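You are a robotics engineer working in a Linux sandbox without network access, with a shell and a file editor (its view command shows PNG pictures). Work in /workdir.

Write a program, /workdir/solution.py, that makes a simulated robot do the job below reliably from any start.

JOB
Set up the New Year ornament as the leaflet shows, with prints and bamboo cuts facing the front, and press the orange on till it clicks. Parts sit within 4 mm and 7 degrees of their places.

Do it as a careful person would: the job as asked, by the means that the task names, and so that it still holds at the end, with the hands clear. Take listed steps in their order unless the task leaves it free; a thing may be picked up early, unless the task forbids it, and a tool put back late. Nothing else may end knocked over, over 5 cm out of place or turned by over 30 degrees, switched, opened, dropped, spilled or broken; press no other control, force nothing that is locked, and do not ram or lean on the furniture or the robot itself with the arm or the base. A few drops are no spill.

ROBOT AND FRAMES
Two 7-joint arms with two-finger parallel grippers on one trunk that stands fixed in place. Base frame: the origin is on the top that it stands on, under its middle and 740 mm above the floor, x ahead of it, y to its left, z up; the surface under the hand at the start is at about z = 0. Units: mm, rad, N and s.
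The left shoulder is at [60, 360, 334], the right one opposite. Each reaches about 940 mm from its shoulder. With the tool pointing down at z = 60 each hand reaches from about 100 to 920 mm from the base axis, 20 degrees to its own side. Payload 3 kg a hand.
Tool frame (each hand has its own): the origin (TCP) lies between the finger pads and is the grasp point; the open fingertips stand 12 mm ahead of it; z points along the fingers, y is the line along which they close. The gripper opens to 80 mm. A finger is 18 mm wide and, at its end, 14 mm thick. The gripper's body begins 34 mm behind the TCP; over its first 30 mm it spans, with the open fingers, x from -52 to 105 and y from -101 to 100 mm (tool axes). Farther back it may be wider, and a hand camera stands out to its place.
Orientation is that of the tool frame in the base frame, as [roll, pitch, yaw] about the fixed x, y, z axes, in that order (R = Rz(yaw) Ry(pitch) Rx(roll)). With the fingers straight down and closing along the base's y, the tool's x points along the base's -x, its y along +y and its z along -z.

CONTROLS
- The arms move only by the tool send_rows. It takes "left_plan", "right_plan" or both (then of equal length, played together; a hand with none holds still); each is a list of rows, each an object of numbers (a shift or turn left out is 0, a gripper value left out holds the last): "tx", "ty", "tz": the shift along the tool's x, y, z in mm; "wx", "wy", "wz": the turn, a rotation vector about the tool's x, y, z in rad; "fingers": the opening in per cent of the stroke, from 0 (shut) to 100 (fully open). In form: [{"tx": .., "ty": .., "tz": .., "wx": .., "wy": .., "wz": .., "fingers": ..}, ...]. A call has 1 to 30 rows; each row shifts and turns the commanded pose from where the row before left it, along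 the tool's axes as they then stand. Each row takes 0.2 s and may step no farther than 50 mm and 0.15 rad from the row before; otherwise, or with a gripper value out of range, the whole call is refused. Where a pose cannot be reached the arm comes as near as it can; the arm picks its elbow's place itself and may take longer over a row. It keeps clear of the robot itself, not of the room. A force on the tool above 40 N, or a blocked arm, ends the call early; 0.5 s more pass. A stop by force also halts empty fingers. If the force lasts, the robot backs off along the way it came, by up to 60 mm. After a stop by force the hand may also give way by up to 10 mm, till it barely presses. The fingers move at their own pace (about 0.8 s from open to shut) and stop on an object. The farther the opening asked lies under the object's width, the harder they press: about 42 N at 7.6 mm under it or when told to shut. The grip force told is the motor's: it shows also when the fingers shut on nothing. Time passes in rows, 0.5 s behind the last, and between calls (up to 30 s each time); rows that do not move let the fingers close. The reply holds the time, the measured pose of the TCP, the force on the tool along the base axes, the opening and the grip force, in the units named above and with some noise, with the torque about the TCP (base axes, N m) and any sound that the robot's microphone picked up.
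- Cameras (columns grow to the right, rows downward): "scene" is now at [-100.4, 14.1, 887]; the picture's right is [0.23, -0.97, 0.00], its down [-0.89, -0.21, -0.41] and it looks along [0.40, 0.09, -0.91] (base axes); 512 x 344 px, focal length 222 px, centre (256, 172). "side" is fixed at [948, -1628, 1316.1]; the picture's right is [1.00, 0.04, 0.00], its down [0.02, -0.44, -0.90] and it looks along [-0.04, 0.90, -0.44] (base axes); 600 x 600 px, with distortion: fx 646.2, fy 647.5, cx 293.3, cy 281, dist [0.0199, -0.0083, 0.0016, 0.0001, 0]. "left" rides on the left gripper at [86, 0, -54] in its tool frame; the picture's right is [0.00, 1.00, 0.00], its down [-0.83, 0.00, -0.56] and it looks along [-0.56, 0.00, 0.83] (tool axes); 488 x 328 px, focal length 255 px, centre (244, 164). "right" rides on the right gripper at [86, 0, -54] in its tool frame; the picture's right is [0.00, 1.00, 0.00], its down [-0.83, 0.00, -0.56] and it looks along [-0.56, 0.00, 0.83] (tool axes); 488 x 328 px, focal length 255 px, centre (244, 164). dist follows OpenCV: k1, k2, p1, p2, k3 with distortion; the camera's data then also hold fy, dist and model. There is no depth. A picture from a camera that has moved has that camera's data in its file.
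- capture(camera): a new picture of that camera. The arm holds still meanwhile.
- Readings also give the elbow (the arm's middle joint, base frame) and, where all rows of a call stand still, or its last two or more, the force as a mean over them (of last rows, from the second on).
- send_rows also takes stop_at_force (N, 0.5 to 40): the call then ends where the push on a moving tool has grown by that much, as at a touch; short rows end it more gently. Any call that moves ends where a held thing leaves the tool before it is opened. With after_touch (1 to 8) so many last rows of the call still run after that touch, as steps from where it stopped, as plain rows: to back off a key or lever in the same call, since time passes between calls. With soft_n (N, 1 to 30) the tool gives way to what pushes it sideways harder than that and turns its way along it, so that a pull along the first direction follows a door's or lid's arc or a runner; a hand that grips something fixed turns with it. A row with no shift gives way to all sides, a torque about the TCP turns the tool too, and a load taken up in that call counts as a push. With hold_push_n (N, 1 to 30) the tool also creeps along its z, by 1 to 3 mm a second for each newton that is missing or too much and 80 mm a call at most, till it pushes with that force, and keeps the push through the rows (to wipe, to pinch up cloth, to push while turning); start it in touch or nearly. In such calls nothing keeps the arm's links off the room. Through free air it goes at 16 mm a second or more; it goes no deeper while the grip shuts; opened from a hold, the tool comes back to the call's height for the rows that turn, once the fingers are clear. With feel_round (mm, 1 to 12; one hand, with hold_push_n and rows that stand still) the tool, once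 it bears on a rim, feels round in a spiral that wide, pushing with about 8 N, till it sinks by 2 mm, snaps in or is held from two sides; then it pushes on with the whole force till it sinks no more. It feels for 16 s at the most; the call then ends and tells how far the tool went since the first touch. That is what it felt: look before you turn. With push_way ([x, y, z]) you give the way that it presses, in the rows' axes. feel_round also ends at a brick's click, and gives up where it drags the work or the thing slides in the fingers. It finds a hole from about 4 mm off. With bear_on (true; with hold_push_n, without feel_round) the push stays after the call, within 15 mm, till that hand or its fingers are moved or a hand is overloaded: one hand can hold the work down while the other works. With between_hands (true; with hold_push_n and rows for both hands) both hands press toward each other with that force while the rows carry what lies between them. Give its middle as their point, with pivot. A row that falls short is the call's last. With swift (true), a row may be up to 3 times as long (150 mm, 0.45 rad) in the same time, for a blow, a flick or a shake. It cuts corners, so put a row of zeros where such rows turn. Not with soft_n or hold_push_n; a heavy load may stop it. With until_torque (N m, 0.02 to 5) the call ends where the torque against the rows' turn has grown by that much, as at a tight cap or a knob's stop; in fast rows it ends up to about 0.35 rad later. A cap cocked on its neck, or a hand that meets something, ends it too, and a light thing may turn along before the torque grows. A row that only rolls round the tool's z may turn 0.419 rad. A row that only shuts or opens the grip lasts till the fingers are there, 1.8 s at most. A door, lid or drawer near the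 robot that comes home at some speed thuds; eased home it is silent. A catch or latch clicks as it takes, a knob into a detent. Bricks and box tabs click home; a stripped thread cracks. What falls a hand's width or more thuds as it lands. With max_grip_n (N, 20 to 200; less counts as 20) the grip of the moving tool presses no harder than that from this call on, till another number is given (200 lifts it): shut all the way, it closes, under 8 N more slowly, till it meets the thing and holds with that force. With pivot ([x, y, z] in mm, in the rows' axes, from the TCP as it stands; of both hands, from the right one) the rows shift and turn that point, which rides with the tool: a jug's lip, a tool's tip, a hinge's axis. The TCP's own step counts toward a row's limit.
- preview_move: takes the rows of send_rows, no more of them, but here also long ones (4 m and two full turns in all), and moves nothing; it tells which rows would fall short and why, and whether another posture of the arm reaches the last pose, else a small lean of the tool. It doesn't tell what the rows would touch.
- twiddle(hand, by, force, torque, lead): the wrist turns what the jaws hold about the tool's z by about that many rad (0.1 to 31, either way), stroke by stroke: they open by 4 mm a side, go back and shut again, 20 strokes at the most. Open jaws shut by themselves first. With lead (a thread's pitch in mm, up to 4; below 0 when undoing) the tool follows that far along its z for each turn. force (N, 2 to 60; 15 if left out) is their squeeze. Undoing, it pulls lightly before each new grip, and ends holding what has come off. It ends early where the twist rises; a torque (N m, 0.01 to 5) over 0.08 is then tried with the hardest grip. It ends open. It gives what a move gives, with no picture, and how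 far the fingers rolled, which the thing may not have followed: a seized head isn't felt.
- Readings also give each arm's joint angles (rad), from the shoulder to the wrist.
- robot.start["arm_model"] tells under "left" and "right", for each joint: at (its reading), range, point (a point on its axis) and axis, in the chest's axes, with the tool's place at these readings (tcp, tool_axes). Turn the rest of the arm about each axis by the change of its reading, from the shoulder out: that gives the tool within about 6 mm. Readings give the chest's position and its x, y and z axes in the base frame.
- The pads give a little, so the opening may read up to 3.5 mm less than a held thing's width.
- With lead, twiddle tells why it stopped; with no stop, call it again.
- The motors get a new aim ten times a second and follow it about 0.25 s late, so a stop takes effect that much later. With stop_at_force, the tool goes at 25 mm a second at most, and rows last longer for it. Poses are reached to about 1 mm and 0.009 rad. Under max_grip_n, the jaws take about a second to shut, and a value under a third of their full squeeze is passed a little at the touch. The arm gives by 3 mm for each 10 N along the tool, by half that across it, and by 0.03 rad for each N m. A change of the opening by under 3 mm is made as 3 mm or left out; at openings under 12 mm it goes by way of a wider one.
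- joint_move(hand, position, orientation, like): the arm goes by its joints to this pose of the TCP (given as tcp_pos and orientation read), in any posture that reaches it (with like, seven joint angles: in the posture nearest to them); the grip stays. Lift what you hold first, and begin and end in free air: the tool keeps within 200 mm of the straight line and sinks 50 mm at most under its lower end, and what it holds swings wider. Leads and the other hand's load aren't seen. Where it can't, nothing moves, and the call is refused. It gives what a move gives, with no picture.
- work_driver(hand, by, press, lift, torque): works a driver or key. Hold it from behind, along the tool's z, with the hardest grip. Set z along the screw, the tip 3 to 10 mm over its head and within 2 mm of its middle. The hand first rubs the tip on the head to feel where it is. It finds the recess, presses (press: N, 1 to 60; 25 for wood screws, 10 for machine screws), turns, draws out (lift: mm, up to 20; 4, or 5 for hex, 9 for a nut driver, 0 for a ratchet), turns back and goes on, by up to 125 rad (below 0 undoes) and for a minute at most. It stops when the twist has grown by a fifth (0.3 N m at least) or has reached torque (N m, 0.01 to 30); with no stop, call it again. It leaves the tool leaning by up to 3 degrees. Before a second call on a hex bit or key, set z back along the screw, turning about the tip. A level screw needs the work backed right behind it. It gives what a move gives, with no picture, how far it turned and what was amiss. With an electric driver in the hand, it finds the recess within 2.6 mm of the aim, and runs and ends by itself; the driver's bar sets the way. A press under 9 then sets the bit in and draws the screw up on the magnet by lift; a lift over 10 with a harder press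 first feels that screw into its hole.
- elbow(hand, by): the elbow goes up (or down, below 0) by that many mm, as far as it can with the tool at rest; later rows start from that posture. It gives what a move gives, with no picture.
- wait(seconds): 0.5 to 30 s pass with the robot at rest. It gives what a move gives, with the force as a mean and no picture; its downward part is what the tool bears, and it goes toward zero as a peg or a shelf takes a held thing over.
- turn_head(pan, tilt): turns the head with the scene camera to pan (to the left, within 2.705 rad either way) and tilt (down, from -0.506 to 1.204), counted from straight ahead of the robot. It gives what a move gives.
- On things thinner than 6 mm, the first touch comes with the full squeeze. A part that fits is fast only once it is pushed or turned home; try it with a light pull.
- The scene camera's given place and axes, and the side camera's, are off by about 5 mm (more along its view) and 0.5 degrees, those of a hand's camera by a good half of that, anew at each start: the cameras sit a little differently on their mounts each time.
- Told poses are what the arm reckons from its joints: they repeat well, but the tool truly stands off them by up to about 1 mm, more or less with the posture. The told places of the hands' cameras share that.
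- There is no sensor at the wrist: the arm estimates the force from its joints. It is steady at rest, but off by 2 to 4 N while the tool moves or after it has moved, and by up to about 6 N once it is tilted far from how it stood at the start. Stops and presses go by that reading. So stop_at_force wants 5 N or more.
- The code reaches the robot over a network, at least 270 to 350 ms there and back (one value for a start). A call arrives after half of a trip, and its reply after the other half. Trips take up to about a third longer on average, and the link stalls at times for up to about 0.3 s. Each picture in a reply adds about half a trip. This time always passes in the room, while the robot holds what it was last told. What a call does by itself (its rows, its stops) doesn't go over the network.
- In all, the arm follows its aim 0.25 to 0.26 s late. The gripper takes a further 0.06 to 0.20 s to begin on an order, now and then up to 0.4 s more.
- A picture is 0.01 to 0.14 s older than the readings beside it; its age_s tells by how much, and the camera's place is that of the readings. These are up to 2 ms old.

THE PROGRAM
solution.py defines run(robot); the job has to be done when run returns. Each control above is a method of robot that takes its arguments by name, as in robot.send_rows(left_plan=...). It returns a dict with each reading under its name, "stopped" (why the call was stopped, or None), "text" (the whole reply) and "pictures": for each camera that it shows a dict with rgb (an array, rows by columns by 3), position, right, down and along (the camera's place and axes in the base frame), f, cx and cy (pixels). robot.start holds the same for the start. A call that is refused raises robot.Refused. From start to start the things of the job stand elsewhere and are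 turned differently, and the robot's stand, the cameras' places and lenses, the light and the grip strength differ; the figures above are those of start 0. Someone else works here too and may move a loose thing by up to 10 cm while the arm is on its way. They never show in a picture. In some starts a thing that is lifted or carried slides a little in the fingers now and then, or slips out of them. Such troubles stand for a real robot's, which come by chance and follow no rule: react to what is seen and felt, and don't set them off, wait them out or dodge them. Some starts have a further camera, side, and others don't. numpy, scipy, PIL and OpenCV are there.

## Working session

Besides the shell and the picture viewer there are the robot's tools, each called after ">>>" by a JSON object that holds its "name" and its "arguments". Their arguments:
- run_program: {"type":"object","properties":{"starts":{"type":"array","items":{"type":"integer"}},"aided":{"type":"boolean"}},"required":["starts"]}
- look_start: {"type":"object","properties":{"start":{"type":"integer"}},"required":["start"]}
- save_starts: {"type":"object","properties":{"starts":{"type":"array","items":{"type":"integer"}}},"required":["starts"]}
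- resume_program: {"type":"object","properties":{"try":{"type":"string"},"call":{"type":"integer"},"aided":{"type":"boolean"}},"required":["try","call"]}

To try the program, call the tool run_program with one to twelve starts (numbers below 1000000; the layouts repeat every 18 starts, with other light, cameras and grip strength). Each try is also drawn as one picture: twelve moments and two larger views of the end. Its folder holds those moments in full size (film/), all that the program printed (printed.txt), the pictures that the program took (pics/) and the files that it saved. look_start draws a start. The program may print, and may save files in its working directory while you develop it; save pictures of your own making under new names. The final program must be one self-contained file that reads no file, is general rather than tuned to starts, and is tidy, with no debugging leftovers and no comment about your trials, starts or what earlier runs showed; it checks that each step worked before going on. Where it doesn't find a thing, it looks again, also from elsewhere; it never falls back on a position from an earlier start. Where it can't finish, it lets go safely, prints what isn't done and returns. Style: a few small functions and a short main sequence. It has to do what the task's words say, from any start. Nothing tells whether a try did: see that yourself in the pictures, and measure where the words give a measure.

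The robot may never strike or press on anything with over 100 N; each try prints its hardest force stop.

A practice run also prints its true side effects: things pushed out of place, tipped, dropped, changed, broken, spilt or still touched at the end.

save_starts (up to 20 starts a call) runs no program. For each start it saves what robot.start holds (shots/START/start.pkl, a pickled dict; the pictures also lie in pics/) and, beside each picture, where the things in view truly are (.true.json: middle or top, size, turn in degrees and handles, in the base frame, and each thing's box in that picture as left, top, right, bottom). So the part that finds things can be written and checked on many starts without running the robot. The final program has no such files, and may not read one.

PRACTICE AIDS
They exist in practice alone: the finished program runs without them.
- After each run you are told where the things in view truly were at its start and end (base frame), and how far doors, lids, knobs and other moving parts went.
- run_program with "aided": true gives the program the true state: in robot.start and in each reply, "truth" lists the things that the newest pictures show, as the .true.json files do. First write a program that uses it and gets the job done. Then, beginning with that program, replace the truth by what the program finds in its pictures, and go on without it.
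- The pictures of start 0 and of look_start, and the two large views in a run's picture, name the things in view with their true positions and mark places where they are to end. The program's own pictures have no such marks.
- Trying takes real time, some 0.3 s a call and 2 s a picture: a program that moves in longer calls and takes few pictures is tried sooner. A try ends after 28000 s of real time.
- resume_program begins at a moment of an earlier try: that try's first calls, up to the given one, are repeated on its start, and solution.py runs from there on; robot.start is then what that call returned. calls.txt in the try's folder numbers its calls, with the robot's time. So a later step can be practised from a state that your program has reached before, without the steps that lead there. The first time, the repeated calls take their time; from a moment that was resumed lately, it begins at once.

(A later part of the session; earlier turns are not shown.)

```bash
cd /workdir && cat src/g_find.py
```

```text
# ---------------------------------------------------------------- finding the things

ON_TABLE = leeway(10, 15, lift=0.05, tilt=0.02)
CLEAR = 0.88  # the merit from which a thing counts as seen
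EVERYWHERE = np.array([[20, -700], [800, 740]])
FIRST = operator.itemgetter(0)


def likeness(shots, kind, poses, dots=1500):
    return sum(np.array(shot.likeness(kind, poses, dots)) for shot in shots)


def merit(shots, thing, things):
    """How well the pictures bear a thing out, by its edges and, less, by its colours."""
    (score,), (area,) = likeness(shots, thing.kind, thing.world()[None])
    share, count = support(shots, [thing], things)
    return share * count / (count + 15) + min(score / (area + 50), 2) / 4


def peaks(poses, scores, count, distance, angle=np.pi, axes=(0,)):
    """The best poses that differ from each other, in place or by the way that one of these axes points."""
    best = []
    for k in np.argsort(-scores)[:5000]:
        alike = [poses[best, :3, axis] @ poses[k, :3, axis] >= np.cos(angle) for axis in axes]
        if len(best) < count and not np.all([norm(poses[best, :3, 3] - poses[k, :3, 3]) < distance, *alike], 0).any():
            best.append(k)
    return poses[best]


def climb(shots, kind, poses, moves):
    """Takes each pose to where the colours match best, by ever smaller shares of the moves about its middle."""
    moves, middle = np.diag(moves * [1, 1, 1, 1, 1, kind.period > 0])[moves > 0], flat(*kind.shape.middle)
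    moves, poses, scores = np.vstack([np.zeros(6), moves, -moves]), poses.copy(), np.zeros(len(poses))
    for scale, dots in ((0.6, 500), (0.3, 1000), (0.12, 1500)):
        steps, moving = middle @ pose(*np.split(moves * scale, 2, 1)) @ inv(middle), np.arange(len(poses))
        for _ in range(8):
            near = poses[moving, None] @ steps
            found = likeness(shots, kind, near.reshape(-1, 4, 4), dots)[0].reshape(len(near), -1)
            poses[moving], scores[moving] = near[np.arange(len(near)), found.argmax(1)], found.max(1)
            moving = moving[found.argmax(1) > 0]
            if not len(moving):
                break
    return poses, scores


def level_moves(step, degrees):
    return np.array([step, step, 0, 0, 0, degrees * DEG])


def odd_spots(shots, things, area, step, levels, rests):
    """Each of the rests on each spot where the pictures show something unknown, on the table or a known thing."""
    spots = grid(*(np.arange(low, high, step) for low, high in area.T), np.add(levels, 8))
    spots = spots[(np.nansum([shot.strangeness(spots) - 0.8 for shot in shots], 0) > 0) & on_table(shots[0].table, spots)]
    blocks = MAST + [b for thing in things for b in thing.blocks()]
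    borne = clearance(balls(0, spots - 10 * Z)[:, None], blocks) < 0
    spots = spots[borne & (clearance(balls(5, spots)[:, None], blocks, -np.inf) >= 0)]
    return (flat(*(spots - 8 * Z).T)[:, None] @ rests).reshape(-1, 4, 4)


def settle(shots, thing, things):
    """Turns a standing thing to where it fits the pictures best. Gives its merit."""
    kind, tried = thing.kind, []
    poses, scores = climb(shots, kind, flat(*thing.world()[:3, 3], kind.yaws), level_moves(4, 8))
    starts = peaks(poses, scores, 4, np.inf, min(kind.period / 6, 25) * DEG)
    for T, reaches in [(T, (4, 2.5, 1.5)) for T in starts] + [(starts[0], (12, 8, 6, 4, 2.5, 1.5))]:
        thing.attach(thing.parent, T)
        fit(shots, [thing], things, {thing: ON_TABLE}, reaches)
        tried.append((merit(shots, thing, things), thing.T))
    best, thing.T = max(tried, key=FIRST)
    return best


def standing(shots, kind, things, area):
    """Matches, each with its merit, for a thing that stands on the table between two corners."""
    step, wide = np.clip(kind.shape.radius / 5, 5, 20), np.ptp(kind.shape.corners[:, :2], axis=0).max() > 50
    poses = odd_spots(shots, things, area, step, [0], flat(yaw=kind.yaws[:None if wide else 1]))
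    if len(poses):
        poses = peaks(poses, likeness(shots, kind, poses, 60 + int(kind.shape.radius))[0], 10, 4 * step, 40 * DEG)
        for T in peaks(*climb(shots, kind, poses, level_moves(step, 15)), 3, kind.shape.radius):
            match = Thing(kind, T)
            yield settle(shots, match, things + [match]), match


def unlikelihood(match, things):
    """What speaks against a pose: that it reaches into known things, or that it touches nothing."""
    dots = carried(match.T, balls(0, match.shape.dots[:400]))
    room = clearance(dots[:, None], [b for thing in things for b in thing.blocks()])
    return 2 * np.mean(room < -3) + max(room.min() - 5, 0) / 20


def fallen(shots, kind, things, area):
    """The same for a thing that lies in any way, perhaps on another. The foot is alike from both ends."""
    turns = grid(range(0, 360, 20), range(0, 91 if kind is FOOT else 181, 45), range(0, kind.period or 1, 45))
    heading, tilt, roll = turns[(turns[:, 1] % 180 > 0) | (turns[:, 2] == 0)].T * DEG
    rests, step = kind.resting(spin(Z, heading) @ spin(X, tilt) @ spin(Z, roll)), np.clip(kind.shape.radius / 5, 6, 20)
    poses, axes = odd_spots(shots, things, area, step, range(0, 120, 5), rests), (0, 2) if kind.period else (2,)
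    if len(poses):
        poses = peaks(poses, likeness(shots, kind, poses, 120)[0], 80, 3 * step, 35 * DEG, axes)
        for T in peaks(*climb(shots, kind, poses, leeway(step, 20)), 20, 12, 25 * DEG, axes):
            match = Thing(kind, T)
            fit(shots, [match], things + [match], {match: leeway(4, 10)}, (4, 3, 2, 1.5))
            yield merit(shots, match, things + [match]) - unlikelihood(match, things), match


def matches(shots, searches, things, area):
    """What the searches (way, kind) find besides the known things."""
    for shot in shots:
        shot.set_backdrop(things)
    for search, kind in searches if shots else ():
        yield from search(shots, kind, things, area)


def evidence(shots, match, things):
    """How much of the pictures a match explains, with some favour for one that stands."""
    trial = Thing(match.kind, match.T)
    fit(shots, [trial], things + [trial], {trial: leeway(1, 0.1)}, (2.5, 1.5))
    share, count = support(shots, [trial], things + [trial])
    amount = count * (1.5 * share - 0.5) + likeness(shots, trial.kind, trial.T[None])[0, 0] / 20
    return amount + 0.18 * abs(amount) * match.standing()


def two_views(cell, thing, distances):
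    """Pictures of a thing's place from its front and from another side."""
    spot = thing.centre()
    shots = cell.look(spot, distances, (15, 30), lambda towards: 3 * towards @ thing.world()[:3, 1], subjects=[thing])
    way = sum(unit((shot.camera()[:3, 3] - spot) * [1, 1, 0]) for shot in shots) + 0 * X
    return shots + cell.look(spot, distances, (25, 40), lambda towards: 3 * (towards @ way) ** 2, subjects=[thing])


def examine(cell, match, searches, things):
    """Looks at a match from close by. Gives the merit of what it turns out to be, and that."""
    shots = two_views(cell, match, (220, 280, 340, 450))
    found = list(matches(shots, searches, things, match.centre()[:2] + [[-50], [50]]))
    score, match = max(found, key=lambda pair: evidence(shots, pair[1], things), default=(0, match))
    LOG('examine %s %.2f %s' % (match.name, score, match.T[:3, 2:].T.ravel()), cell, None, None)
    return score, match


def find(cell, shots, searches, things, near=None):
    """The pose of a thing. What is not clear or may have fallen is examined, and the hands look elsewhere.

    The longer nothing better turns up, the less will do."""
    name, examined = searches[0][1].name, []
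    needed = {LEAFLET.name: 0.6, BOARD.name: 0.75, HOLDER.name: 0.8}.get(name, CLEAR)
    spots = grid((220, 500), (-450, -150, 150, 450), [0])
    if near is not None:
        spots = [near, *sorted(spots, key=lambda spot: norm(spot - near))]
    for looks, spot in enumerate([*spots, *spots]):
        doubtful = []
        for score, match in matches(shots, searches, things, EVERYWHERE):
            if score > 1 and near is None:
                return match.T
            if score > needed - 0.4 and all(norm(match.centre() - other.centre()) > 40 for _, other in examined):
                doubtful.append((score, match))
        if doubtful:
            score, match = max(doubtful, key=FIRST)
            LOG('find %s %.2f %s' % (name, score, match.T[:3, 2:].T.ravel()), cell, None, None)
            if score > needed and near is None:
                return match.T
            examined.append(examine(cell, match, searches, things))
        if examined and max(examined, key=FIRST)[0] > needed - 0.35 * min(looks / 12, 1) ** 2:
            return max(examined, key=FIRST)[1].T
        way = unit(np.r_[DICE.normal(size=2), 0])
        shots = shots[-2:] + cell.look(spot, (400, 470), (15, 30), lambda towards: 3 * towards @ way)
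    raise Trouble(f'the {name} is nowhere to be seen')


def seen(cell, shots, thing):
    """The merit of a thing where it is believed to be. All the others become the pictures' backdrop."""
    for shot in shots:
        shot.set_backdrop([other for other in cell.things if other is not thing])
    return merit(shots, thing, cell.things)


def best_fit(cell, shots, thing, base, guesses):
    """Fits a part and its base from each guess (pose, leeways). The first holds unless another is clearly better."""
    common = {shot.stance: leeway(0.7, 0.1) for shot in shots} | {base: leeway(0.3, 0.3, 0.01, 0.01)}
    common[base.chain()[0]] = leeway(1.5, 0.7, 0.01, 0.01)
    seen(cell, shots, thing)
    before, merits, results = {node: node.T for node in [*common, *thing.chain()]}, [], []
    for T, loose in guesses:
        for node in before:
            node.T = T if node is thing else before[node]
        fit(shots, [thing, *base.chain()], cell.things, common | loose, (6, 4, 3, 2, 1.5, 1.5))
        merits.append(merit(shots, thing, cell.things))
        results.append({node: node.T for node in before})
    LOG('guesses %s' % np.round(np.array(merits) * 100), cell, None, None)
    best = np.argmax([merits[0] + 0.1, *merits[1:]])
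    for node, T in results[best].items():
        node.T = T
    return merits[best]


def measure(cell, shots, thing):
    """Fits a part that has been let go; a flat one may lean in its slot. Gives its merit."""
    guesses = [(thing.T @ pose(Y * lean / 3, X * lean * DEG), {thing: leeway(1.5, 3, tilt=1.5)})
               for lean in ((0, -3, 3) if thing.kind in SLOTS else (0,))]
    return best_fit(cell, shots, thing, thing.parent or cell.board, guesses)


def shifted(cell, shots, base):
    """Whether the pictures show that the board or the holder is no longer where it was."""
    share, count = support(shots, [base], cell.things)
    return count > 100 and share < 0.25


def find_again(cell, thing, doubtful=None):
    """Looks for a thing that was moved or has fallen. What it bears comes along, the doubtful part only perhaps."""
    for _ in range(2 * bool(thing.parent)):
        shots = two_views(cell, thing, (200, 260, 340))
        if measure(cell, shots, thing) > 0.55:
            thing.lost = False
            return
        if shifted(cell, shots, thing.chain()[0]):
            find_again(cell, thing.chain()[0], thing)
    group = [thing] + [other for other in cell.things if thing in other.chain()[:-1]]
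    guises = [joined([(part.kind, inv(thing.world()) @ part.world()) for part in group if part is not left_out])
              for left_out in dict.fromkeys([None, doubtful])]
    searches = list(itertools.product([standing] if thing in (cell.board, cell.holder) else [standing, fallen], guises))
    others, near = [other for other in cell.things if other not in group], thing.centre() * [1, 1, 0]
    thing.attach(None, find(cell, two_views(cell, thing, (350, 420)), searches, others, near))
    thing.lost = False
    LOG('found again', cell, thing, [])


def study(cell, thing):
    """Makes out from close by which way a standing thing faces."""
    shots = []
    for _ in range(4):
        spot = thing.centre()
        shots += cell.look(spot, (190, 230, 270), (40, 50), lambda way: 4 * way @ thing.world()[:3, 1], subjects=[thing])
        if not shots or seen(cell, shots, thing) < 0.2 or settle(shots, thing, cell.things) < 0.7:
            raise Lost(thing)
        LOG('study', cell, thing, shots)
        if min(unit((shot.camera()[:3, 3] - spot) * [1, 1, 0]) @ thing.world()[:3, 1] for shot in shots) < -0.5:
            return


def learn_table(cell, shots):
    """Takes each camera's colour balance and the table's outline from the first pictures."""
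    top = []
    for arm in cell.arms:
        points, colours = map(np.vstack, zip(*[shot.bare_table() for shot in shots if shot.arm is arm]))
        table = np.median(colours[(points[:, 0] > 50) & (abs(points[:, 1]) < 450)], 0)
        pads = np.median([shot.pad_colour() for shot in shots if shot.arm is arm], 0)
        arm.gain = np.float32(table / TABLE if table.max() < 248 else pads / PAD)
        top.append(points[agreement(tint(colours / arm.gain), tint(table / arm.gain)) > -1, :2])
    cells, counts = np.unique(np.vstack(top) // 30, axis=0, return_counts=True)
    cell.table = ConvexHull(cells[counts > 2] * 30 + 15).equations
    for shot in shots:
        shot.balance()
        shot.table = cell.table


def overview(cell):
    """Pictures of the whole table from high up."""
    shots, cell.floor = [], ABOVE_ALL
    for arm in cell.arms:
        arm.gain = np.ones(3, np.float32)
        cell.grip(arm, 80)
        cell.reach(arm, flat(z=max(0, 380 - arm.aim[2, 3])) @ arm.aim)
    for arm in cell.arms:
        cell.park(arm)
    for arm in cell.arms:
        side = np.sign(arm.points[0, 1])
        for x, y in ((180, 100), (330, 500), (540, 300), (440, -60)):
            shots += cell.look([x, side * y, 0], (470, 520), (0, 15, 30), lambda towards: -8 * towards[:, 2], [arm])
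        cell.park(arm)
    if len({shot.arm for shot in shots}) < 2:
        raise Trouble('a hand gets no view of the table')
    learn_table(cell, shots)
    return shots


def calibrate(cell, board, shots):
    """Finds how the cameras sit on the hands, from views of the board all round. Adds these to the shots."""
    for arm in cell.arms:
        ways = np.zeros((1, 3))
        for tilt in (0, 40, 40, 50):
            for shot in cell.look(board.T[:3, 3], (250, 290), [tilt], lambda w: 3 * np.maximum(w @ ways.T, 0).sum(1), [arm]):
                shots.append(shot)
                ways = np.vstack([ways, unit((shot.camera() - board.T)[:3, 3] * [1, 1, 0]) * (tilt > 0)])
        cell.park(arm)
    loose = {board: leeway(4, 2, 0.05, 0.02), **{arm.mount: leeway(4, 0.5) for arm in cell.arms}}
    fit(shots, [board], cell.things, loose, (5, 4, 3, 2))
    fit(shots, [board], cell.things, loose | {shot.stance: leeway(0.3, 0.05) for shot in shots}, (2, 1.5, 1.5))


def survey(cell):
    """Finds every thing on the table."""
    things = cell.things = []
    shots = overview(cell)
    board = cell.board = Thing(BOARD, find(cell, shots, [(standing, BOARD)], things))
    things.append(board)
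    loose = {board: leeway(8, 3, 0.05, 0.02), **{arm.mount: leeway(4, 0.5) for arm in cell.arms}}
    fit(shots, [board], things, loose, (6, 4, 3, 2, 1.5))
    filled = joined([(HOLDER, flat()), *SLOTS.items()])
    holder = cell.holder = Thing(HOLDER, find(cell, shots, [(standing, filled)], things))
    things += [holder] + [Thing(kind, T, holder) for kind, T in SLOTS.items()]
    cell.leaflet = Thing(LEAFLET, find(cell, shots, [(standing, LEAFLET)], things))
    things.append(cell.leaflet)
    cell.floor = FREE_AIR
    calibrate(cell, board, shots)
    fit(shots, things[1:5], things, {holder: ON_TABLE})
    for kind in (TRAY, FOOT, LARGE, SMALL, FRUIT, BAMBOO, BAMBOO, BARREL, TUB, TUB):
        things.append(Thing(kind, find(cell, shots, [(standing, kind)], things)))
    LOG('survey', cell, None, [])
```

```bash
cd /workdir && cat src/e_arm.py lib.py dev_log.py; cat runs/026_start86/printed.txt | head -40; tail -60 runs/026_start86/log.txt | cut -c1-220
```

```text
# ---------------------------------------------------------------- the arms' geometry

def balls(radius, centres):
    return np.c_[centres, np.broadcast_to(radius, len(centres))]


def carried(T, spheres):
    """The balls (x, y, z, radius) as carried by each pose."""
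    centres = apply(T, spheres[:, :3])
    return np.concatenate([centres, np.broadcast_to(spheres[:, 3:], centres.shape[:-1] + (1,))], -1)


def gap(some, others):
    """Least distance between two sets of balls."""
    between = norm(some[..., :, None, :3] - others[..., None, :, :3])
    return (between - some[..., :, None, 3] - others[..., None, :, 3]).min((-1, -2))


ROUGH_HAND = np.vstack([balls(42, grid([0], [-75, -38, 0, 38, 75], [-68])),
                        balls(24, grid([0], [-45, -15, 15, 45], [-12])),
                        balls(28, [[90, 0, -65], [50, 0, -80], [-38, 0, -62]]),
                        balls(50, [[0, 0, -130], [0, 45, -130]])])
HAND_BODY = np.vstack([balls(12, grid([-12, 12], np.linspace(-95, 95, 15), [-42])),
                       balls(27, grid([0], np.linspace(-84, 82, 10), [-62])),
                       balls(33, grid([0], np.linspace(-78, 76, 7), [-88])),
                       balls(13, grid([-43], [-9, 9], [-53, -71])),
                       balls(14, grid([82, 99], [-6, 6], [-57, -73])),
                       balls(12, [[40, 0, -87], [55, 0, -81], [70, 0, -76]]),
                       balls(48, [[0, 0, -130], [0, 0, -165]]), balls(34, [[0, 62, -132]])])
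FINGER = np.vstack([balls(4.5, grid([-4.7, 0, 4.7], np.linspace(inner, outer, 2 + (outer > 14)), [z]))
                    for z, inner, outer in ((7.7, 4.5, 9.5), (2, 4.5, 10.5), (-4, 5.5, 13), (-10, 9, 16),
                                            (-16, 11, 19), (-23, 10, 22), (-30, 7, 22))])


def finger_balls(tools, openings):
    return np.concatenate([carried(tools @ flat(yaw=yaw) @ flat(y=openings / 2), FINGER) for yaw in (0, np.pi)], -2)


def swing(axis, u, v):
    """The angle about the axis that takes u towards v."""
    return np.arctan2(dot(np.cross(u, v), axis), dot(u, v) - dot(u, axis) * dot(v, axis))


def swing_twice(a, b, u, v, branch):
    """The angles about two square axes that take u to v, turning about b first."""
    middle = (dot(v, a)[..., None] * a + dot(u, b)[..., None] * b
              + (branch * np.sqrt(dot(u, u) - dot(v, a) ** 2 - dot(u, b) ** 2))[..., None] * np.cross(a, b))
    return swing(a, middle, v), swing(b, u, middle)


class Linkage:
    """The joints of one arm, with balls for its links."""

    def __init__(self, start, side):
        model = start['arm_model'][side]
        chest = frame(np.transpose(start['chest axes']), start['chest position'])
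        self.at, (self.low, self.high) = np.array(model['at']), np.transpose(model['range'])
        self.whim = np.zeros(7)  # a liking for some postures, drawn anew so that a second try goes another way
        self.points, self.axes = apply(chest, np.array(model['point'])), unit(model['axis'] @ chest[:3, :3].T)
        self.tool_at = chest @ frame(Rotation.from_matrix(np.transpose(model['tool_axes'])).as_matrix(), model['tcp'])
        (shoulder, _, upper, elbow, wrist, _, flange), a = self.points, self.axes
        back, up = a[4] * np.sign(a[4] @ (elbow - wrist)), -self.tool_at[:3, 2]
        inward = -a[5] * np.sign(shoulder[1])
        self.link_balls = [
            (0, balls(66, [shoulder + 60 * a[1], shoulder - 60 * a[1]])),
            (1, balls(62, np.linspace(shoulder, upper, 5)[1:4])),
            (2, balls(66, [elbow + 50 * a[3], elbow - 50 * a[3]])),
            (4, balls(60, [wrist + 340 * back, wrist + 280 * back, wrist + 220 * back])),
            (4, balls([42, 42, 55], [wrist + k * back + j * inward for k, j in ((150, 60), (80, 85), (0, 70))])),
            (5, balls(54, [wrist, flange + 75 * up, flange + 140 * up]))]

    def turn(self, joint, by):
        axes = spin(self.axes[joint], by)
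        return frame(axes, self.points[joint] - axes @ self.points[joint])

    def forward(self, q):
        """The tool's pose and the links' balls for joint angles."""
        links = list(itertools.accumulate((self.turn(j, q[..., j] - self.at[j]) for j in range(7)), np.matmul))
        return links[6] @ self.tool_at, np.concatenate([carried(links[j], b) for j, b in self.link_balls], -2)

    @np.errstate(invalid='ignore')
    def postures(self, tools):
        """A fan of joint angles for each tool pose; NaN where one is out of range."""
        (shoulder, _, _, elbow, wrist, _, _), a = self.points, self.axes
        d7 = np.linspace(self.low[6] + 0.1, self.high[6] - 0.1, 48)[:, None, None] - self.at[6]
        G = (tools @ inv(self.tool_at))[..., None, None, None, :, :] @ self.turn(6, -d7)
        u, v, span = wrist - elbow, shoulder - elbow, apply(inv(G), shoulder) - wrist
        d4 = swing(a[3], u, v) - np.arccos((u @ u + v @ v - dot(span, span)) / (2 * norm(u) * norm(v)))
        both = np.array([1, -1])
        d5, d6 = swing_twice(a[4], a[5], span, apply(self.turn(3, -d4), shoulder) - wrist, both[:, None])
        R = G[..., :3, :3] @ spin(a[5], -d6) @ spin(a[4], -d5) @ spin(a[3], -d4)
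        d1, d2 = swing_twice(a[0], a[1], a[2], R @ a[2], both)
        d3 = swing(a[2], a[3], spin(a[1], -d2) @ spin(a[0], -d1) @ R @ a[3])
        q = np.stack(np.broadcast_arrays(d1, d2, d3, d4, d5, d6, d7), -1) + self.at
        q = ((q - self.low) % (2 * np.pi) + self.low).reshape(tools.shape[:-2] + (-1, 7))
        q[~((q > self.low + 0.05) & (q < self.high - 0.05)).all(-1)] = np.nan
        return q

    def strain(self, q):
        """How awkward a posture is."""
        room = np.minimum(q - self.low, self.high - q)
        return np.exp(-room / 0.2).sum(-1) * 2 + q ** 2 @ [0.03, 0, 0.12, 0, 0.06, 0, 0] + (q - self.at) @ self.whim
"""offline helpers: rebuilds a Cell and Shots from a survey.pkl"""
import pickle,glob,time,sys,numpy as np,cv2
src=''.join(open(f).read()+'\n' for f in sorted(glob.glob('/workdir/src/*.py')))
import os
open('/workdir/_joined%d.tmp'%os.getpid(),'w').write(src); os.replace('/workdir/_joined%d.tmp'%os.getpid(),'/workdir/_joined.py')
from _joined import *
import _joined as S
S.LOG=lambda *a:None
from mont import mont
np.set_printoptions(precision=2,suppress=True,linewidth=170)
KINDS={'lacquer board':BOARD,'offering stand foot':FOOT,'offering tray':TRAY,'large mochi':LARGE,'small mochi':SMALL,'straw tub':TUB,'bamboo bundle':BAMBOO,'sake barrel':BARREL,'gold screen':SCREEN,'red fan':FAN,'greeting plaque':PLAQUE,'toy orange':FRUIT,'leaflet':LEAFLET,'ornament holder':HOLDER}
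class Fake:
    def __init__(s,start): s.start=start
def true_things(truth):
    return [Thing(KINDS[t['name']],flat(*t['centre'][:2],t['foot_top_z'][0],t['yaw']*DEG)) for t in truth if t['name'] in KINDS]
def load(path):
    D=pickle.load(open(path,'rb')); cell=Cell(Fake(D['start'])); shots=[]
    for r in D['raw']:
        arm=cell.arms[r['side']=='right']; arm.stance=Node(r['tool']); s=Shot(arm,r['pic'],r['balls'],cell.table); s.raw=r['pic']['rgb']; shots.append(s)
    learn_table(cell,shots[:8])
    for s in shots[8:]: s.balance(); s.table=cell.table
    return cell,shots,D
def draw(shot,things,allthings=None,k=2,img=None):
    im=cv2.resize(np.clip(shot.image if img is None else img,0,255).astype(np.uint8),None,fx=k,fy=k,interpolation=cv2.INTER_CUBIC)
    for t in things:
        p,w,st=shot.outline(t,allthings or things)
        if len(p):
            for u in (shot.project(t,p,w)[1]+.5)*k: im[int(u[1]),int(u[0])]=(0,255,255)
    return im
SURVEYS=sorted(glob.glob('/workdir/runs/*/survey.pkl'))
def posed(path):
    """a survey with mounts and things fitted from the truth"""
    cell,shots,D=load(path); things=true_things(D['truth']); board=[t for t in things if t.kind is BOARD][0]; n=D['n']
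    loose={board:leeway(3,2,.1,.01),**{a.mount:leeway(4,.6) for a in cell.arms}}
    fit(shots[n:],[board],things,loose,(8,6,4,3,2,1.5))
    loose.update({s.stance:leeway(.3,.05) for s in shots}); loose.update({t:leeway(.4,.4,.01,.01) for t in things if t is not board})
    fit(shots,things,things,loose,(4,2,1.5))
    return cell,shots,D,things
BYNAME={k.name:k for k in (BOARD,HOLDER,LEAFLET,FOOT,SCREEN,TRAY,LARGE,FAN,SMALL,FRUIT,TUB,BAMBOO,BARREL,PLAQUE)}
class FakeArm: pass
def snap(run,n):
    """a logged moment: shots, things, the subject, the record"""
    D=pickle.load(open(glob.glob(f'/workdir/runs/{run}')[0]+'/s%03d.pkl'%n,'rb')); shots=[]
    for r in D['shots']:
        a=FakeArm(); a.side=r['side']; a.stance=Node(r['stance']); a.mount=Node(r['mount']); a.gain=r['gain']
        rgb=cv2.imdecode(r['jpg'],1)
        s=Shot(a,dict(rgb=rgb,f=r['f'],cx=r['centre'][0]+.5,cy=r['centre'][1]+.5),r['balls'],r['table']); s.balance(); s.raw=rgb; s.rec=r; shots.append(s)
    things=[Thing(BYNAME[name],T) for name,T in D['things']]
    return shots,things,things[D['thing']],D
def zoom(shot,thing,things,size=480,subjects=None,plain=False,pad=1.25):
    c=apply(shot.view(thing),thing.shape.middle); u=shot.pixels(c); r=max(min(thing.shape.radius*pad/max(c[2],50)*shot.f,200),20); k=size/2/r
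    M=np.array([[k,0,size/2-k*u[0]],[0,k,size/2-k*u[1]]]); im=cv2.warpAffine(np.clip(shot.image,0,255).astype(np.uint8),M,(size,size),flags=cv2.INTER_CUBIC)
    if not plain:
        for t in subjects or [thing]:
            p,w,st=shot.outline(t,things)
            if len(p):
                for v,s in zip(shot.project(t,p,w)[1]*k+M[:,2],st): cv2.circle(im,(int(v[0]),int(v[1])),1,(0,255,255) if norm(s)>45 else (255,0,255),-1)
    return im
def sheet(ims,name,cols=4):
    ims=list(ims)
    while len(ims)%cols: ims.append(ims[0]*0)
    cv2.imwrite('/workdir/pics/'+name,np.vstack([np.hstack(ims[i:i+cols]) for i in range(0,len(ims),cols)])[...,::-1])
import json
LAY=pickle.load(open('/workdir/layouts.pkl','rb'))
def load_pics(run,count=10):
    """the first pictures of a run as shots"""
    n=int(run.split('start')[1].split('_')[0]); cell=Cell(Fake(pickle.load(open(f'/workdir/shots/{n if n<57 else n%18}/start.pkl','rb')))); shots=[]
    for f in [f for f in sorted(glob.glob(run+'/pics/*.json')) if ('left' in f or 'right' in f) and '/000_' not in f and 'true' not in f][:count]:
        c=json.load(open(f)); arm=cell.arms['right' in f]; C=frame(Rotation.from_matrix(np.transpose([c[k] for k in('right','down','along')])).as_matrix(),c['position'])
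        tool=C@inv(arm.mount.T); arm.stance=Node(tool); o=cell.other(arm)
        sp=np.vstack([carried(tool,HAND_BODY),finger_balls(tool,80.),o.rough_balls(PARKED),balls(60,[[0,0,20],[0,0,90]])]+[balls(80,np.linspace(a.points[0]*[1,1,0],a.points[0],5)) for a in cell.arms])
        c['rgb']=cv2.imread(f[:-4]+'png')[...,::-1].copy(); shots.append(Shot(arm,c,sp,cell.table))
    learn_table(cell,shots[:10])
    for s in shots[10:]: s.balance(); s.table=cell.table
    return cell,shots,LAY[n%18]
def kind_named(name): return BYNAME[name]
import pickle,time,traceback
np.set_printoptions(precision=1,suppress=True,linewidth=200)
_NAMES={'lacquer board':'board','offering stand foot':'foot','offering tray':'tray','straw tub':'tub','bamboo bundle':'bamboo','sake barrel':'barrel','gold screen':'screen','red fan':'fan','greeting plaque':'plaque','toy orange':'orange','ornament holder':'holder'}
_S=dict(truth=[],n=0,t0=time.time(),log=open('log.txt','w'),shots=0)
def _p(*a): builtins.print(*a,file=_S['log'],flush=True)
import builtins
def print(*a,**k):
    builtins.print(*a,file=_S['log'],flush=True)
    if not str(a[0]).startswith('Trying'): builtins.print(*a)
def _truth_err(thing):
    T=thing.world(); c=apply(T,thing.shape.middle)
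    u=[u for u in _S['truth'] if _NAMES.get(u['name'],u['name'])==thing.name]
    if not u: return ''
    u=min(u,key=lambda u:norm(u['centre']-c)); p=thing.kind.period or 1e-3
    return 'err %s yaw %.0f tilt %.0f/%s'%(c-u['centre'],(yaw_of(T)/DEG-u['yaw']+p/2)%p-p/2,np.arccos(min(T[2,2],1))/DEG,u['tilt'])
def LOG(what,cell,t,shots,seat=None):
    if shots is None: return _p('       ',what,'c%d'%_S.get('calls',0) if 'TROUBLE' in what else '')
    _S['n']+=1; n=_S['n']; head='%3d c%d t%.0f'%(n,_S.get('calls',0),time.time()-_S['t0'])
    if t is None:
        for t in cell.things: _p(head,what,t.name,t.world()[:3,3],'%.0f'%(yaw_of(t.world())/DEG),_truth_err(t))
        return
    m=''
    if shots:
        m='merit %.2f '%seen(cell,shots,t)+' '.join('%s%.2f/%d'%(s.arm.side[0],*support([s],[t],cell.things)) for s in shots)
        state=dict(what=what,thing=cell.things.index(t),base=cell.things.index(seat.base) if seat else None,things=[(x.name,x.world()) for x in cell.things],truth=_S['truth'],
                   shots=[dict(side=s.arm.side,jpg=cv2.imencode('.png',s.raw)[1],f=s.f,centre=s.centre,stance=s.stance.T,tool=s.tool,mount=s.arm.mount.T,gain=s.arm.gain,balls=s.balls,table=s.table,width=s.width,load=s.arm.load is t) for s in shots])
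        pickle.dump(state,open('s%03d.pkl'%n,'wb'))
    arm=[a for a in cell.arms if a.load is t]
    _p(head,t.name,what,m,'miss',seat.miss() if seat else '',_truth_err(t) if shots else '','slip %s'%(twist(t.T@inv(_S.get('held',t.T)))*[1,1,1,57,57,57]) if arm and shots else '')
    if arm and 'held' not in _S: _S['held']=t.T
    if 'gripped' in what: _S.pop('held',0)
_run,_init,_call=run,Shot.__init__,Cell.call
def _keep(self,arm,picture,*a):
    _init(self,arm,picture,*a); self.raw=picture['rgb']; self.tool=arm.tool; self.width=arm.width
Shot.__init__=_keep
def _logged(self,control,**k):
    h=len(self.heard)
    try: r=_call(self,control,**k)
    except NoWay as e:
        if control=='joint_move':
            arm=self.arms[k['hand']=='right']
            _p('    REFUSED',arm.side,'from',np.round(arm.q,2).tolist(),'to',np.round(k['like'],2).tolist(),'other',np.round(self.other(arm).q,2).tolist(),'room',self.room(arm,np.array(k['like'])),'load',arm.load and arm.load.name,str(e)[-60:])
        raise
    finally: _S['calls']=_S.get('calls',0)+1
    if r: _p('    stopped:',control,r[:20],r[26:34],r[41:90])
    if self.heard[h:]: _p('    heard:',self.heard[h:])
    return r
Cell.call=_logged
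def run(robot):
    cap=robot.capture
    def capture(**k):
        r=cap(**k); _S['calls']=_S.get('calls',0)+1
        for t in r.get('truth') or []:
            same=[u for u in _S['truth'] if u['name']==t['name']]
            if len(same)>=(2 if t['name'] in('straw tub','bamboo bundle') else 1) or any(norm(np.subtract(u['centre'],t['centre']))<15 for u in same):
                seen_now=[x['centre'] for x in r['truth'] if x is not t]
                same=[u for u in same if u['centre'] not in seen_now] or same
                _S['truth'].remove(min(same,key=lambda u:norm(np.subtract(u['centre'],t['centre']))))
            _S['truth']=_S['truth']+[t]
        return r
    robot.capture=capture
    try: _run(robot)
    except Exception:
        _p(traceback.format_exc()); print(traceback.format_exc()[-400:])
Not done, as the right hand fell short: barrel, plaque
134 c722 t1802 barrel study merit 1.18 r0.92/178 miss   
135 c728 t1814 barrel take merit 1.19 r0.73/308 miss   
        TROUBLE the right hand fell short c730
Trying again, as the right hand fell short.
136 c736 t1824 barrel study merit 1.14 r0.90/175 miss   
137 c743 t1836 barrel take merit 1.13 r0.66/271 miss   
        TROUBLE the right hand fell short c745
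Trying again, as the right hand fell short.
138 c751 t1846 barrel study merit 1.19 r0.96/156 miss   
    REFUSED right from [1.13, 0.25, -2.02, 2.39, -2.15, -0.39, -2.76] to [1.04, 0.5, -1.88, 2.88, -2.62, -0.31, -2.49] other [-1.5, -0.4, -0.0, 1.9, -0.0, 1.5, -0.8] room 0.8535053073734176 load None joint_move was refus
    REFUSED right from [1.1, 0.37, -1.97, 2.64, -2.37, -0.35, -2.65] to [1.04, 0.5, -1.88, 2.88, -2.62, -0.31, -2.49] other [-1.5, -0.4, -0.0, 1.9, -0.0, 1.5, -0.8] room 0.8535053073734176 load None joint_move was refuse
    REFUSED right from [1.07, 0.43, -1.93, 2.76, -2.49, -0.33, -2.57] to [1.04, 0.5, -1.88, 2.88, -2.62, -0.31, -2.49] other [-1.5, -0.4, -0.0, 1.9, -0.0, 1.5, -0.8] room 0.8535053073734176 load None joint_move was refus
139 c762 t1859 barrel take merit 1.12 r0.65/290 miss   
        TROUBLE the right hand fell short c764
Trying again, as the right hand fell short.
140 c772 t1871 barrel study merit 1.20 r0.94/155 miss   
    REFUSED right from [1.28, 0.89, -1.9, 2.91, -0.64, 0.52, -0.92] to [1.13, 0.61, -2.02, 2.91, -1.55, 0.1, -2.1] other [-1.5, -0.4, -0.0, 1.9, -0.0, 1.5, -0.8] room 13.744741459704699 load None joint_move was refused: 
    REFUSED right from [1.28, 0.89, -1.9, 2.91, -0.64, 0.52, -0.92] to [1.2, 0.75, -1.96, 2.91, -1.09, 0.31, -1.51] other [-1.5, -0.4, -0.0, 1.9, -0.0, 1.5, -0.8] room 16.610978184009724 load None joint_move was refused:
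    REFUSED right from [1.28, 0.89, -1.9, 2.91, -0.64, 0.52, -0.92] to [1.24, 0.82, -1.93, 2.91, -0.86, 0.41, -1.21] other [-1.5, -0.4, -0.0, 1.9, -0.0, 1.5, -0.8] room 24.77236264296363 load None joint_move was refused:
    REFUSED right from [1.34, 0.65, -2.06, 2.88, -1.1, 0.56, -1.06] to [1.2, 0.75, -1.96, 2.91, -1.09, 0.31, -1.51] other [-1.5, -0.4, -0.0, 1.9, -0.0, 1.5, -0.8] room 16.610978184009724 load None joint_move was refused:
    REFUSED right from [1.33, 0.57, -2.1, 2.88, -1.29, 0.49, -1.4] to [1.13, 0.61, -2.02, 2.91, -1.55, 0.1, -2.1] other [-1.5, -0.4, -0.0, 1.9, -0.0, 1.5, -0.8] room 13.744741459704699 load None joint_move was refused: i
    REFUSED right from [1.33, 0.57, -2.1, 2.88, -1.29, 0.49, -1.4] to [1.23, 0.59, -2.06, 2.89, -1.42, 0.29, -1.75] other [-1.5, -0.4, -0.0, 1.9, -0.0, 1.5, -0.8] room 18.868009179877845 load None joint_move was refused:
    REFUSED right from [1.31, 0.51, -2.14, 2.89, -1.48, 0.38, -1.72] to [1.13, 0.61, -2.02, 2.91, -1.55, 0.1, -2.1] other [-1.5, -0.4, -0.0, 1.9, -0.0, 1.5, -0.8] room 13.744741459704699 load None joint_move was refused:
141 c789 t1889 barrel take merit 1.15 r0.69/244 miss   
        TROUBLE the right hand fell short c791
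Trying again, as the right hand fell short.
142 c798 t1901 barrel study merit 1.21 r0.96/155 miss   
143 c808 t1918 barrel take merit 1.13 r0.66/292 miss   
        TROUBLE the right hand fell short c810
Trying again, as the right hand fell short.
    REFUSED right from [-2.41, 0.83, 1.88, 2.77, -0.27, 1.1, -2.54] to [-2.47, 1.22, 1.85, 2.88, -1.2, 1.58, -3.08] other [-1.49, -0.4, -0.0, 1.9, -0.0, 1.5, -0.8] room 24.82792314009248 load None joint_move was refused:
    REFUSED right from [-2.44, 1.03, 1.86, 2.83, -0.74, 1.34, -2.8] to [-2.47, 1.22, 1.85, 2.88, -1.2, 1.58, -3.08] other [-1.49, -0.4, -0.0, 1.9, -0.0, 1.5, -0.8] room 24.82792314009248 load None joint_move was refused:
    REFUSED right from [-2.44, 1.16, 1.84, 2.85, -0.98, 1.48, -2.93] to [-2.47, 1.22, 1.85, 2.88, -1.2, 1.58, -3.08] other [-1.49, -0.4, -0.0, 1.9, -0.0, 1.5, -0.8] room 24.82792314009248 load None joint_move was refused
144 c824 t1934 barrel study merit 1.19 r0.92/158 miss   
145 c833 t1951 barrel take merit 1.11 r0.64/288 miss   
        TROUBLE the right hand fell short c835
Trying again, as the right hand fell short.
146 c842 t1961 barrel study merit 1.19 r0.93/155 miss   
147 c849 t1973 barrel take merit 1.16 r0.69/249 miss   
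        TROUBLE the right hand fell short c851
Trying again, as the right hand fell short.
148 c859 t1985 barrel study merit 1.23 r0.96/157 miss   
149 c867 t1999 barrel take merit 1.16 r0.70/235 miss   
        TROUBLE the right hand fell short c869
Trying again, as the right hand fell short.
    REFUSED right from [1.08, 0.29, -2.22, 2.9, -2.53, -0.3, -3.37] to [1.2, 0.57, -2.09, 2.9, -1.62, 0.13, -2.15] other [-1.49, -0.4, -0.01, 1.9, -0.0, 1.5, -0.8] room 19.992707614253902 load None joint_move was refused
150 c878 t2012 barrel study merit 1.22 r0.95/154 miss   
151 c890 t2031 barrel take merit 1.10 r0.63/289 miss   
        TROUBLE the right hand fell short c892
Trying again, as the right hand fell short.
    REFUSED right from [-2.39, 0.65, 1.89, 2.79, -0.22, 1.11, -2.45] to [-2.46, 1.22, 1.84, 2.88, -1.2, 1.58, -3.08] other [-1.49, -0.4, -0.01, 1.9, -0.0, 1.5, -0.8] room 24.914624280125537 load None joint_move was refus
    REFUSED right from [-2.4, 0.98, 1.84, 2.83, -0.75, 1.38, -2.73] to [-2.46, 1.22, 1.84, 2.88, -1.2, 1.58, -3.08] other [-1.49, -0.4, -0.01, 1.9, -0.0, 1.5, -0.8] room 24.914624280125537 load None joint_move was refuse
    REFUSED right from [-2.43, 1.13, 1.83, 2.86, -0.98, 1.5, -2.89] to [-2.46, 1.22, 1.84, 2.88, -1.2, 1.58, -3.08] other [-1.49, -0.4, -0.01, 1.9, -0.0, 1.5, -0.8] room 24.914624280125537 load None joint_move was refuse
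152 c904 t2045 barrel study merit 1.23 r0.97/154 miss   
    REFUSED right from [0.52, 0.71, -2.03, 2.48, -2.57, -0.36, -2.1] to [1.04, 0.49, -1.89, 2.88, -2.63, -0.31, -2.49] other [-1.48, -0.4, -0.01, 1.9, -0.0, 1.5, -0.8] room 0.6614174393664882 load None joint_move was ref
    REFUSED right from [0.79, 0.59, -1.95, 2.67, -2.66, -0.33, -2.22] to [1.04, 0.49, -1.89, 2.88, -2.63, -0.31, -2.49] other [-1.48, -0.4, -0.01, 1.9, -0.0, 1.5, -0.8] room 0.6614174393664882 load None joint_move was re
    REFUSED right from [0.93, 0.52, -1.91, 2.77, -2.7, -0.31, -2.28] to [1.04, 0.49, -1.89, 2.88, -2.63, -0.31, -2.49] other [-1.48, -0.4, -0.01, 1.9, -0.0, 1.5, -0.8] room 0.6614174393664882 load None joint_move was ref
153 c922 t2069 barrel take merit 1.08 r0.60/303 miss   
        TROUBLE the right hand fell short c924
Not done, as the right hand fell short: barrel, plaque
```

```bash
cd /workdir && cat t34.py; cat t72.py; ls runs/026_start86 | head -20; sed -n 725,735p runs/026_start86/calls.txt | cut -c1-400
```

```text
"""a mock robot that follows orders exactly, with vision replaced by the truth: tests the logic and the planner"""
from lib import *
import traceback
LAY=pickle.load(open('layouts.pkl','rb'))
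class Mock:
    class Refused(Exception): pass
    def __init__(s,start):
        s.start=start; s.r={k:v for k,v in start.items()}; s.r['stopped']=None; s.n=0
    def tool(s,side): return frame(Rotation.from_euler('xyz',s.r[side+'_orientation']).as_matrix(),s.r[side+'_tcp_pos'])
    def set(s,side,T,q):
        s.r[side+'_orientation']=Rotation.from_matrix(T[:3,:3]).as_euler('xyz'); s.r[side+'_tcp_pos']=T[:3,3]; s.r[side+'_joint angles']=q
    def wait(s,**k): return s.r
    def joint_move(s,hand,position,orientation,like):
        s.n+=1; s.set(hand,frame(Rotation.from_euler('xyz',orientation).as_matrix(),position),np.array(like)); return s.r
    def send_rows(s,**k):
        side='left' if 'left_plan' in k else 'right'; T=s.tool(side); arm=s.cell.arms[side=='right']; q=np.array(s.r[side+'_joint angles']); s.n+=1
        for row in k[side+'_plan']:
            if 'tx' in row:
                T=T@pose([row[a] for a in('tx','ty','tz')],[row[a] for a in('wx','wy','wz')]); Q=arm.postures(T); d=np.nan_to_num(norm(Q-q),nan=9)
                if d.min()<1: q=Q[d.argmin()]
                elif not s.n==getattr(s,'told',0) and '-j' in sys.argv: s.told=s.n; print('   jump',side,T[:3,3])
            if 'fingers' in row: s.r[side+'_gripper_width']=row['fingers']*.8 or s.width
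        s.r['heard']='snap' if 'hold_push_n' in k else ''
        s.set(side,T,q); return s.r
def LOG(what,cell,t,shots,seat=None):
    if any(w in what for w in('TROUBLE','aside','shift')) or VERBOSE and 'gripped' in what: print('  ',t and t.name,what,flush=True)
S.LOG=LOG; VERBOSE='-v' in sys.argv
class NoShot:
    def __init__(s,arm): s.arm=arm; s.T=arm.tool@arm.mount.T
    def camera(s): return s.T
S.Cell.shoot=lambda self,*arms:[NoShot(a) for a in arms]
S.find_again=lambda cell,thing,*a:setattr(thing,'lost',False); S.shifted=lambda *a:False; S.fit=lambda *a,**k:None; S.seen=S.measure=S.settle=lambda *a:1; S.support=lambda *a:(1,1); S.watch=lambda *a:[]
_seize=S.seize
def seize(cell,pick,force): cell.robot.width=pick.width; _seize(cell,pick,force)
S.seize=seize
_route=S.Cell.route
def route(self,arm,goal):
    t0=time.time()
    try: way=_route(self,arm,goal)
    except NoWay: way=None
    if '-r' in sys.argv and (way is None or len(way)>2):
        r,self.robot=self.robot,None; pickle.dump((self,arm.side,goal,way is None),open('routes/%d_%d.pkl'%(n,r.n),'wb')); self.robot=r
    if way is None: raise NoWay('no clear way')
    return way
S.Cell.route=route
S.Kind.__reduce__=lambda k:(kind_named,(k.name,))
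for n in [] if __name__!="__main__" else [int(a) for a in sys.argv[1:] if a[0]!='-']:
    robot=Mock(pickle.load(open(f'shots/{n}/start.pkl','rb'))); t0=time.time()
    def survey(cell):
        robot.cell=cell; cell.things=true_things(LAY[n%18]); cell.floor=FREE_AIR
        cell.board,cell.holder,cell.leaflet=[[t for t in cell.things if t.kind is k][0] for k in(BOARD,HOLDER,LEAFLET)]
        for t in cell.things:
            if t.kind in SLOTS: t.attach(cell.holder)
        for a in cell.arms: cell.hop(a,PARKED)
    S.survey=survey; print('layout',n,flush=True)
    try: S.run(robot)
    except Exception: traceback.print_exc()
    print('   %d moves, %.0f s'%(robot.n,time.time()-t0),flush=True)
from t34 import *
def q_of(run,n,k=0):
    D=pickle.load(open(f'runs/{run}/s{n:03d}.pkl','rb')); s=D['shots'][k]; st=pickle.load(open('shots/%d/start.pkl'%(int(run.split('start')[1])%18),'rb')); cell=Cell(Mock(st))
    arm=cell.arms[s['side']=='right']; Q=arm.postures(s['tool']); Q=Q[~np.isnan(Q[:,0])]; L=arm.forward(Q)[1]
    d=norm(L[:,:,None,:3]-s['balls'][None,None,:,:3]).min(2).sum(1); return cell,arm,Q[d.argmin()],s['tool'],D
def parts(cell,arm,q):
    sp=arm.rough_balls(q); g=lambda a,b:gap(sp[a],sp[b])
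    return 'own1 %.0f own2 %.0f mast %.0f base %.0f'%(g(slice(0,5),slice(12,None)),g(slice(5,10),slice(16,None)),clearance(sp[None,5:],MAST,-np.inf,300)[0],clearance(sp[None,5:],cell.arms[0].base+cell.arms[1].base,-np.inf,300)[0])
if __name__=='__main__':
  for run,ns in (('025_start68',(135,136,137,141,143,147,149,155,157,161,163,167,169,174,176,180,182,186,187,188)),('025_start61',(81,82,83,90,91,92,99,100))):
    for n in ns:
        cell,arm,q,T,D=q_of(run,n); print(run[-2:],n,arm.side,T[:3,3].round(),T[:3,2],q,parts(cell,arm,q))
calls.txt
film
film.png
log.txt
pics
printed.txt
s002.pkl
s003.pkl
s004.pkl
s006.pkl
s007.pkl
s008.pkl
s010.pkl
s011.pkl
s012.pkl
s013.pkl
s014.pkl
s016.pkl
s017.pkl
s018.pkl
725 1345.7 s joint_move
726 1347.1 s send_rows
727 1348.4 s wait
728 1348.7 s capture
729 1349.9 s send_rows
730 1350.9 s send_rows
731 1352.0 s send_rows
732 1354.5 s joint_move
733 1357.1 s joint_move
734 1359.6 s joint_move
735 1360.9 s wait
```

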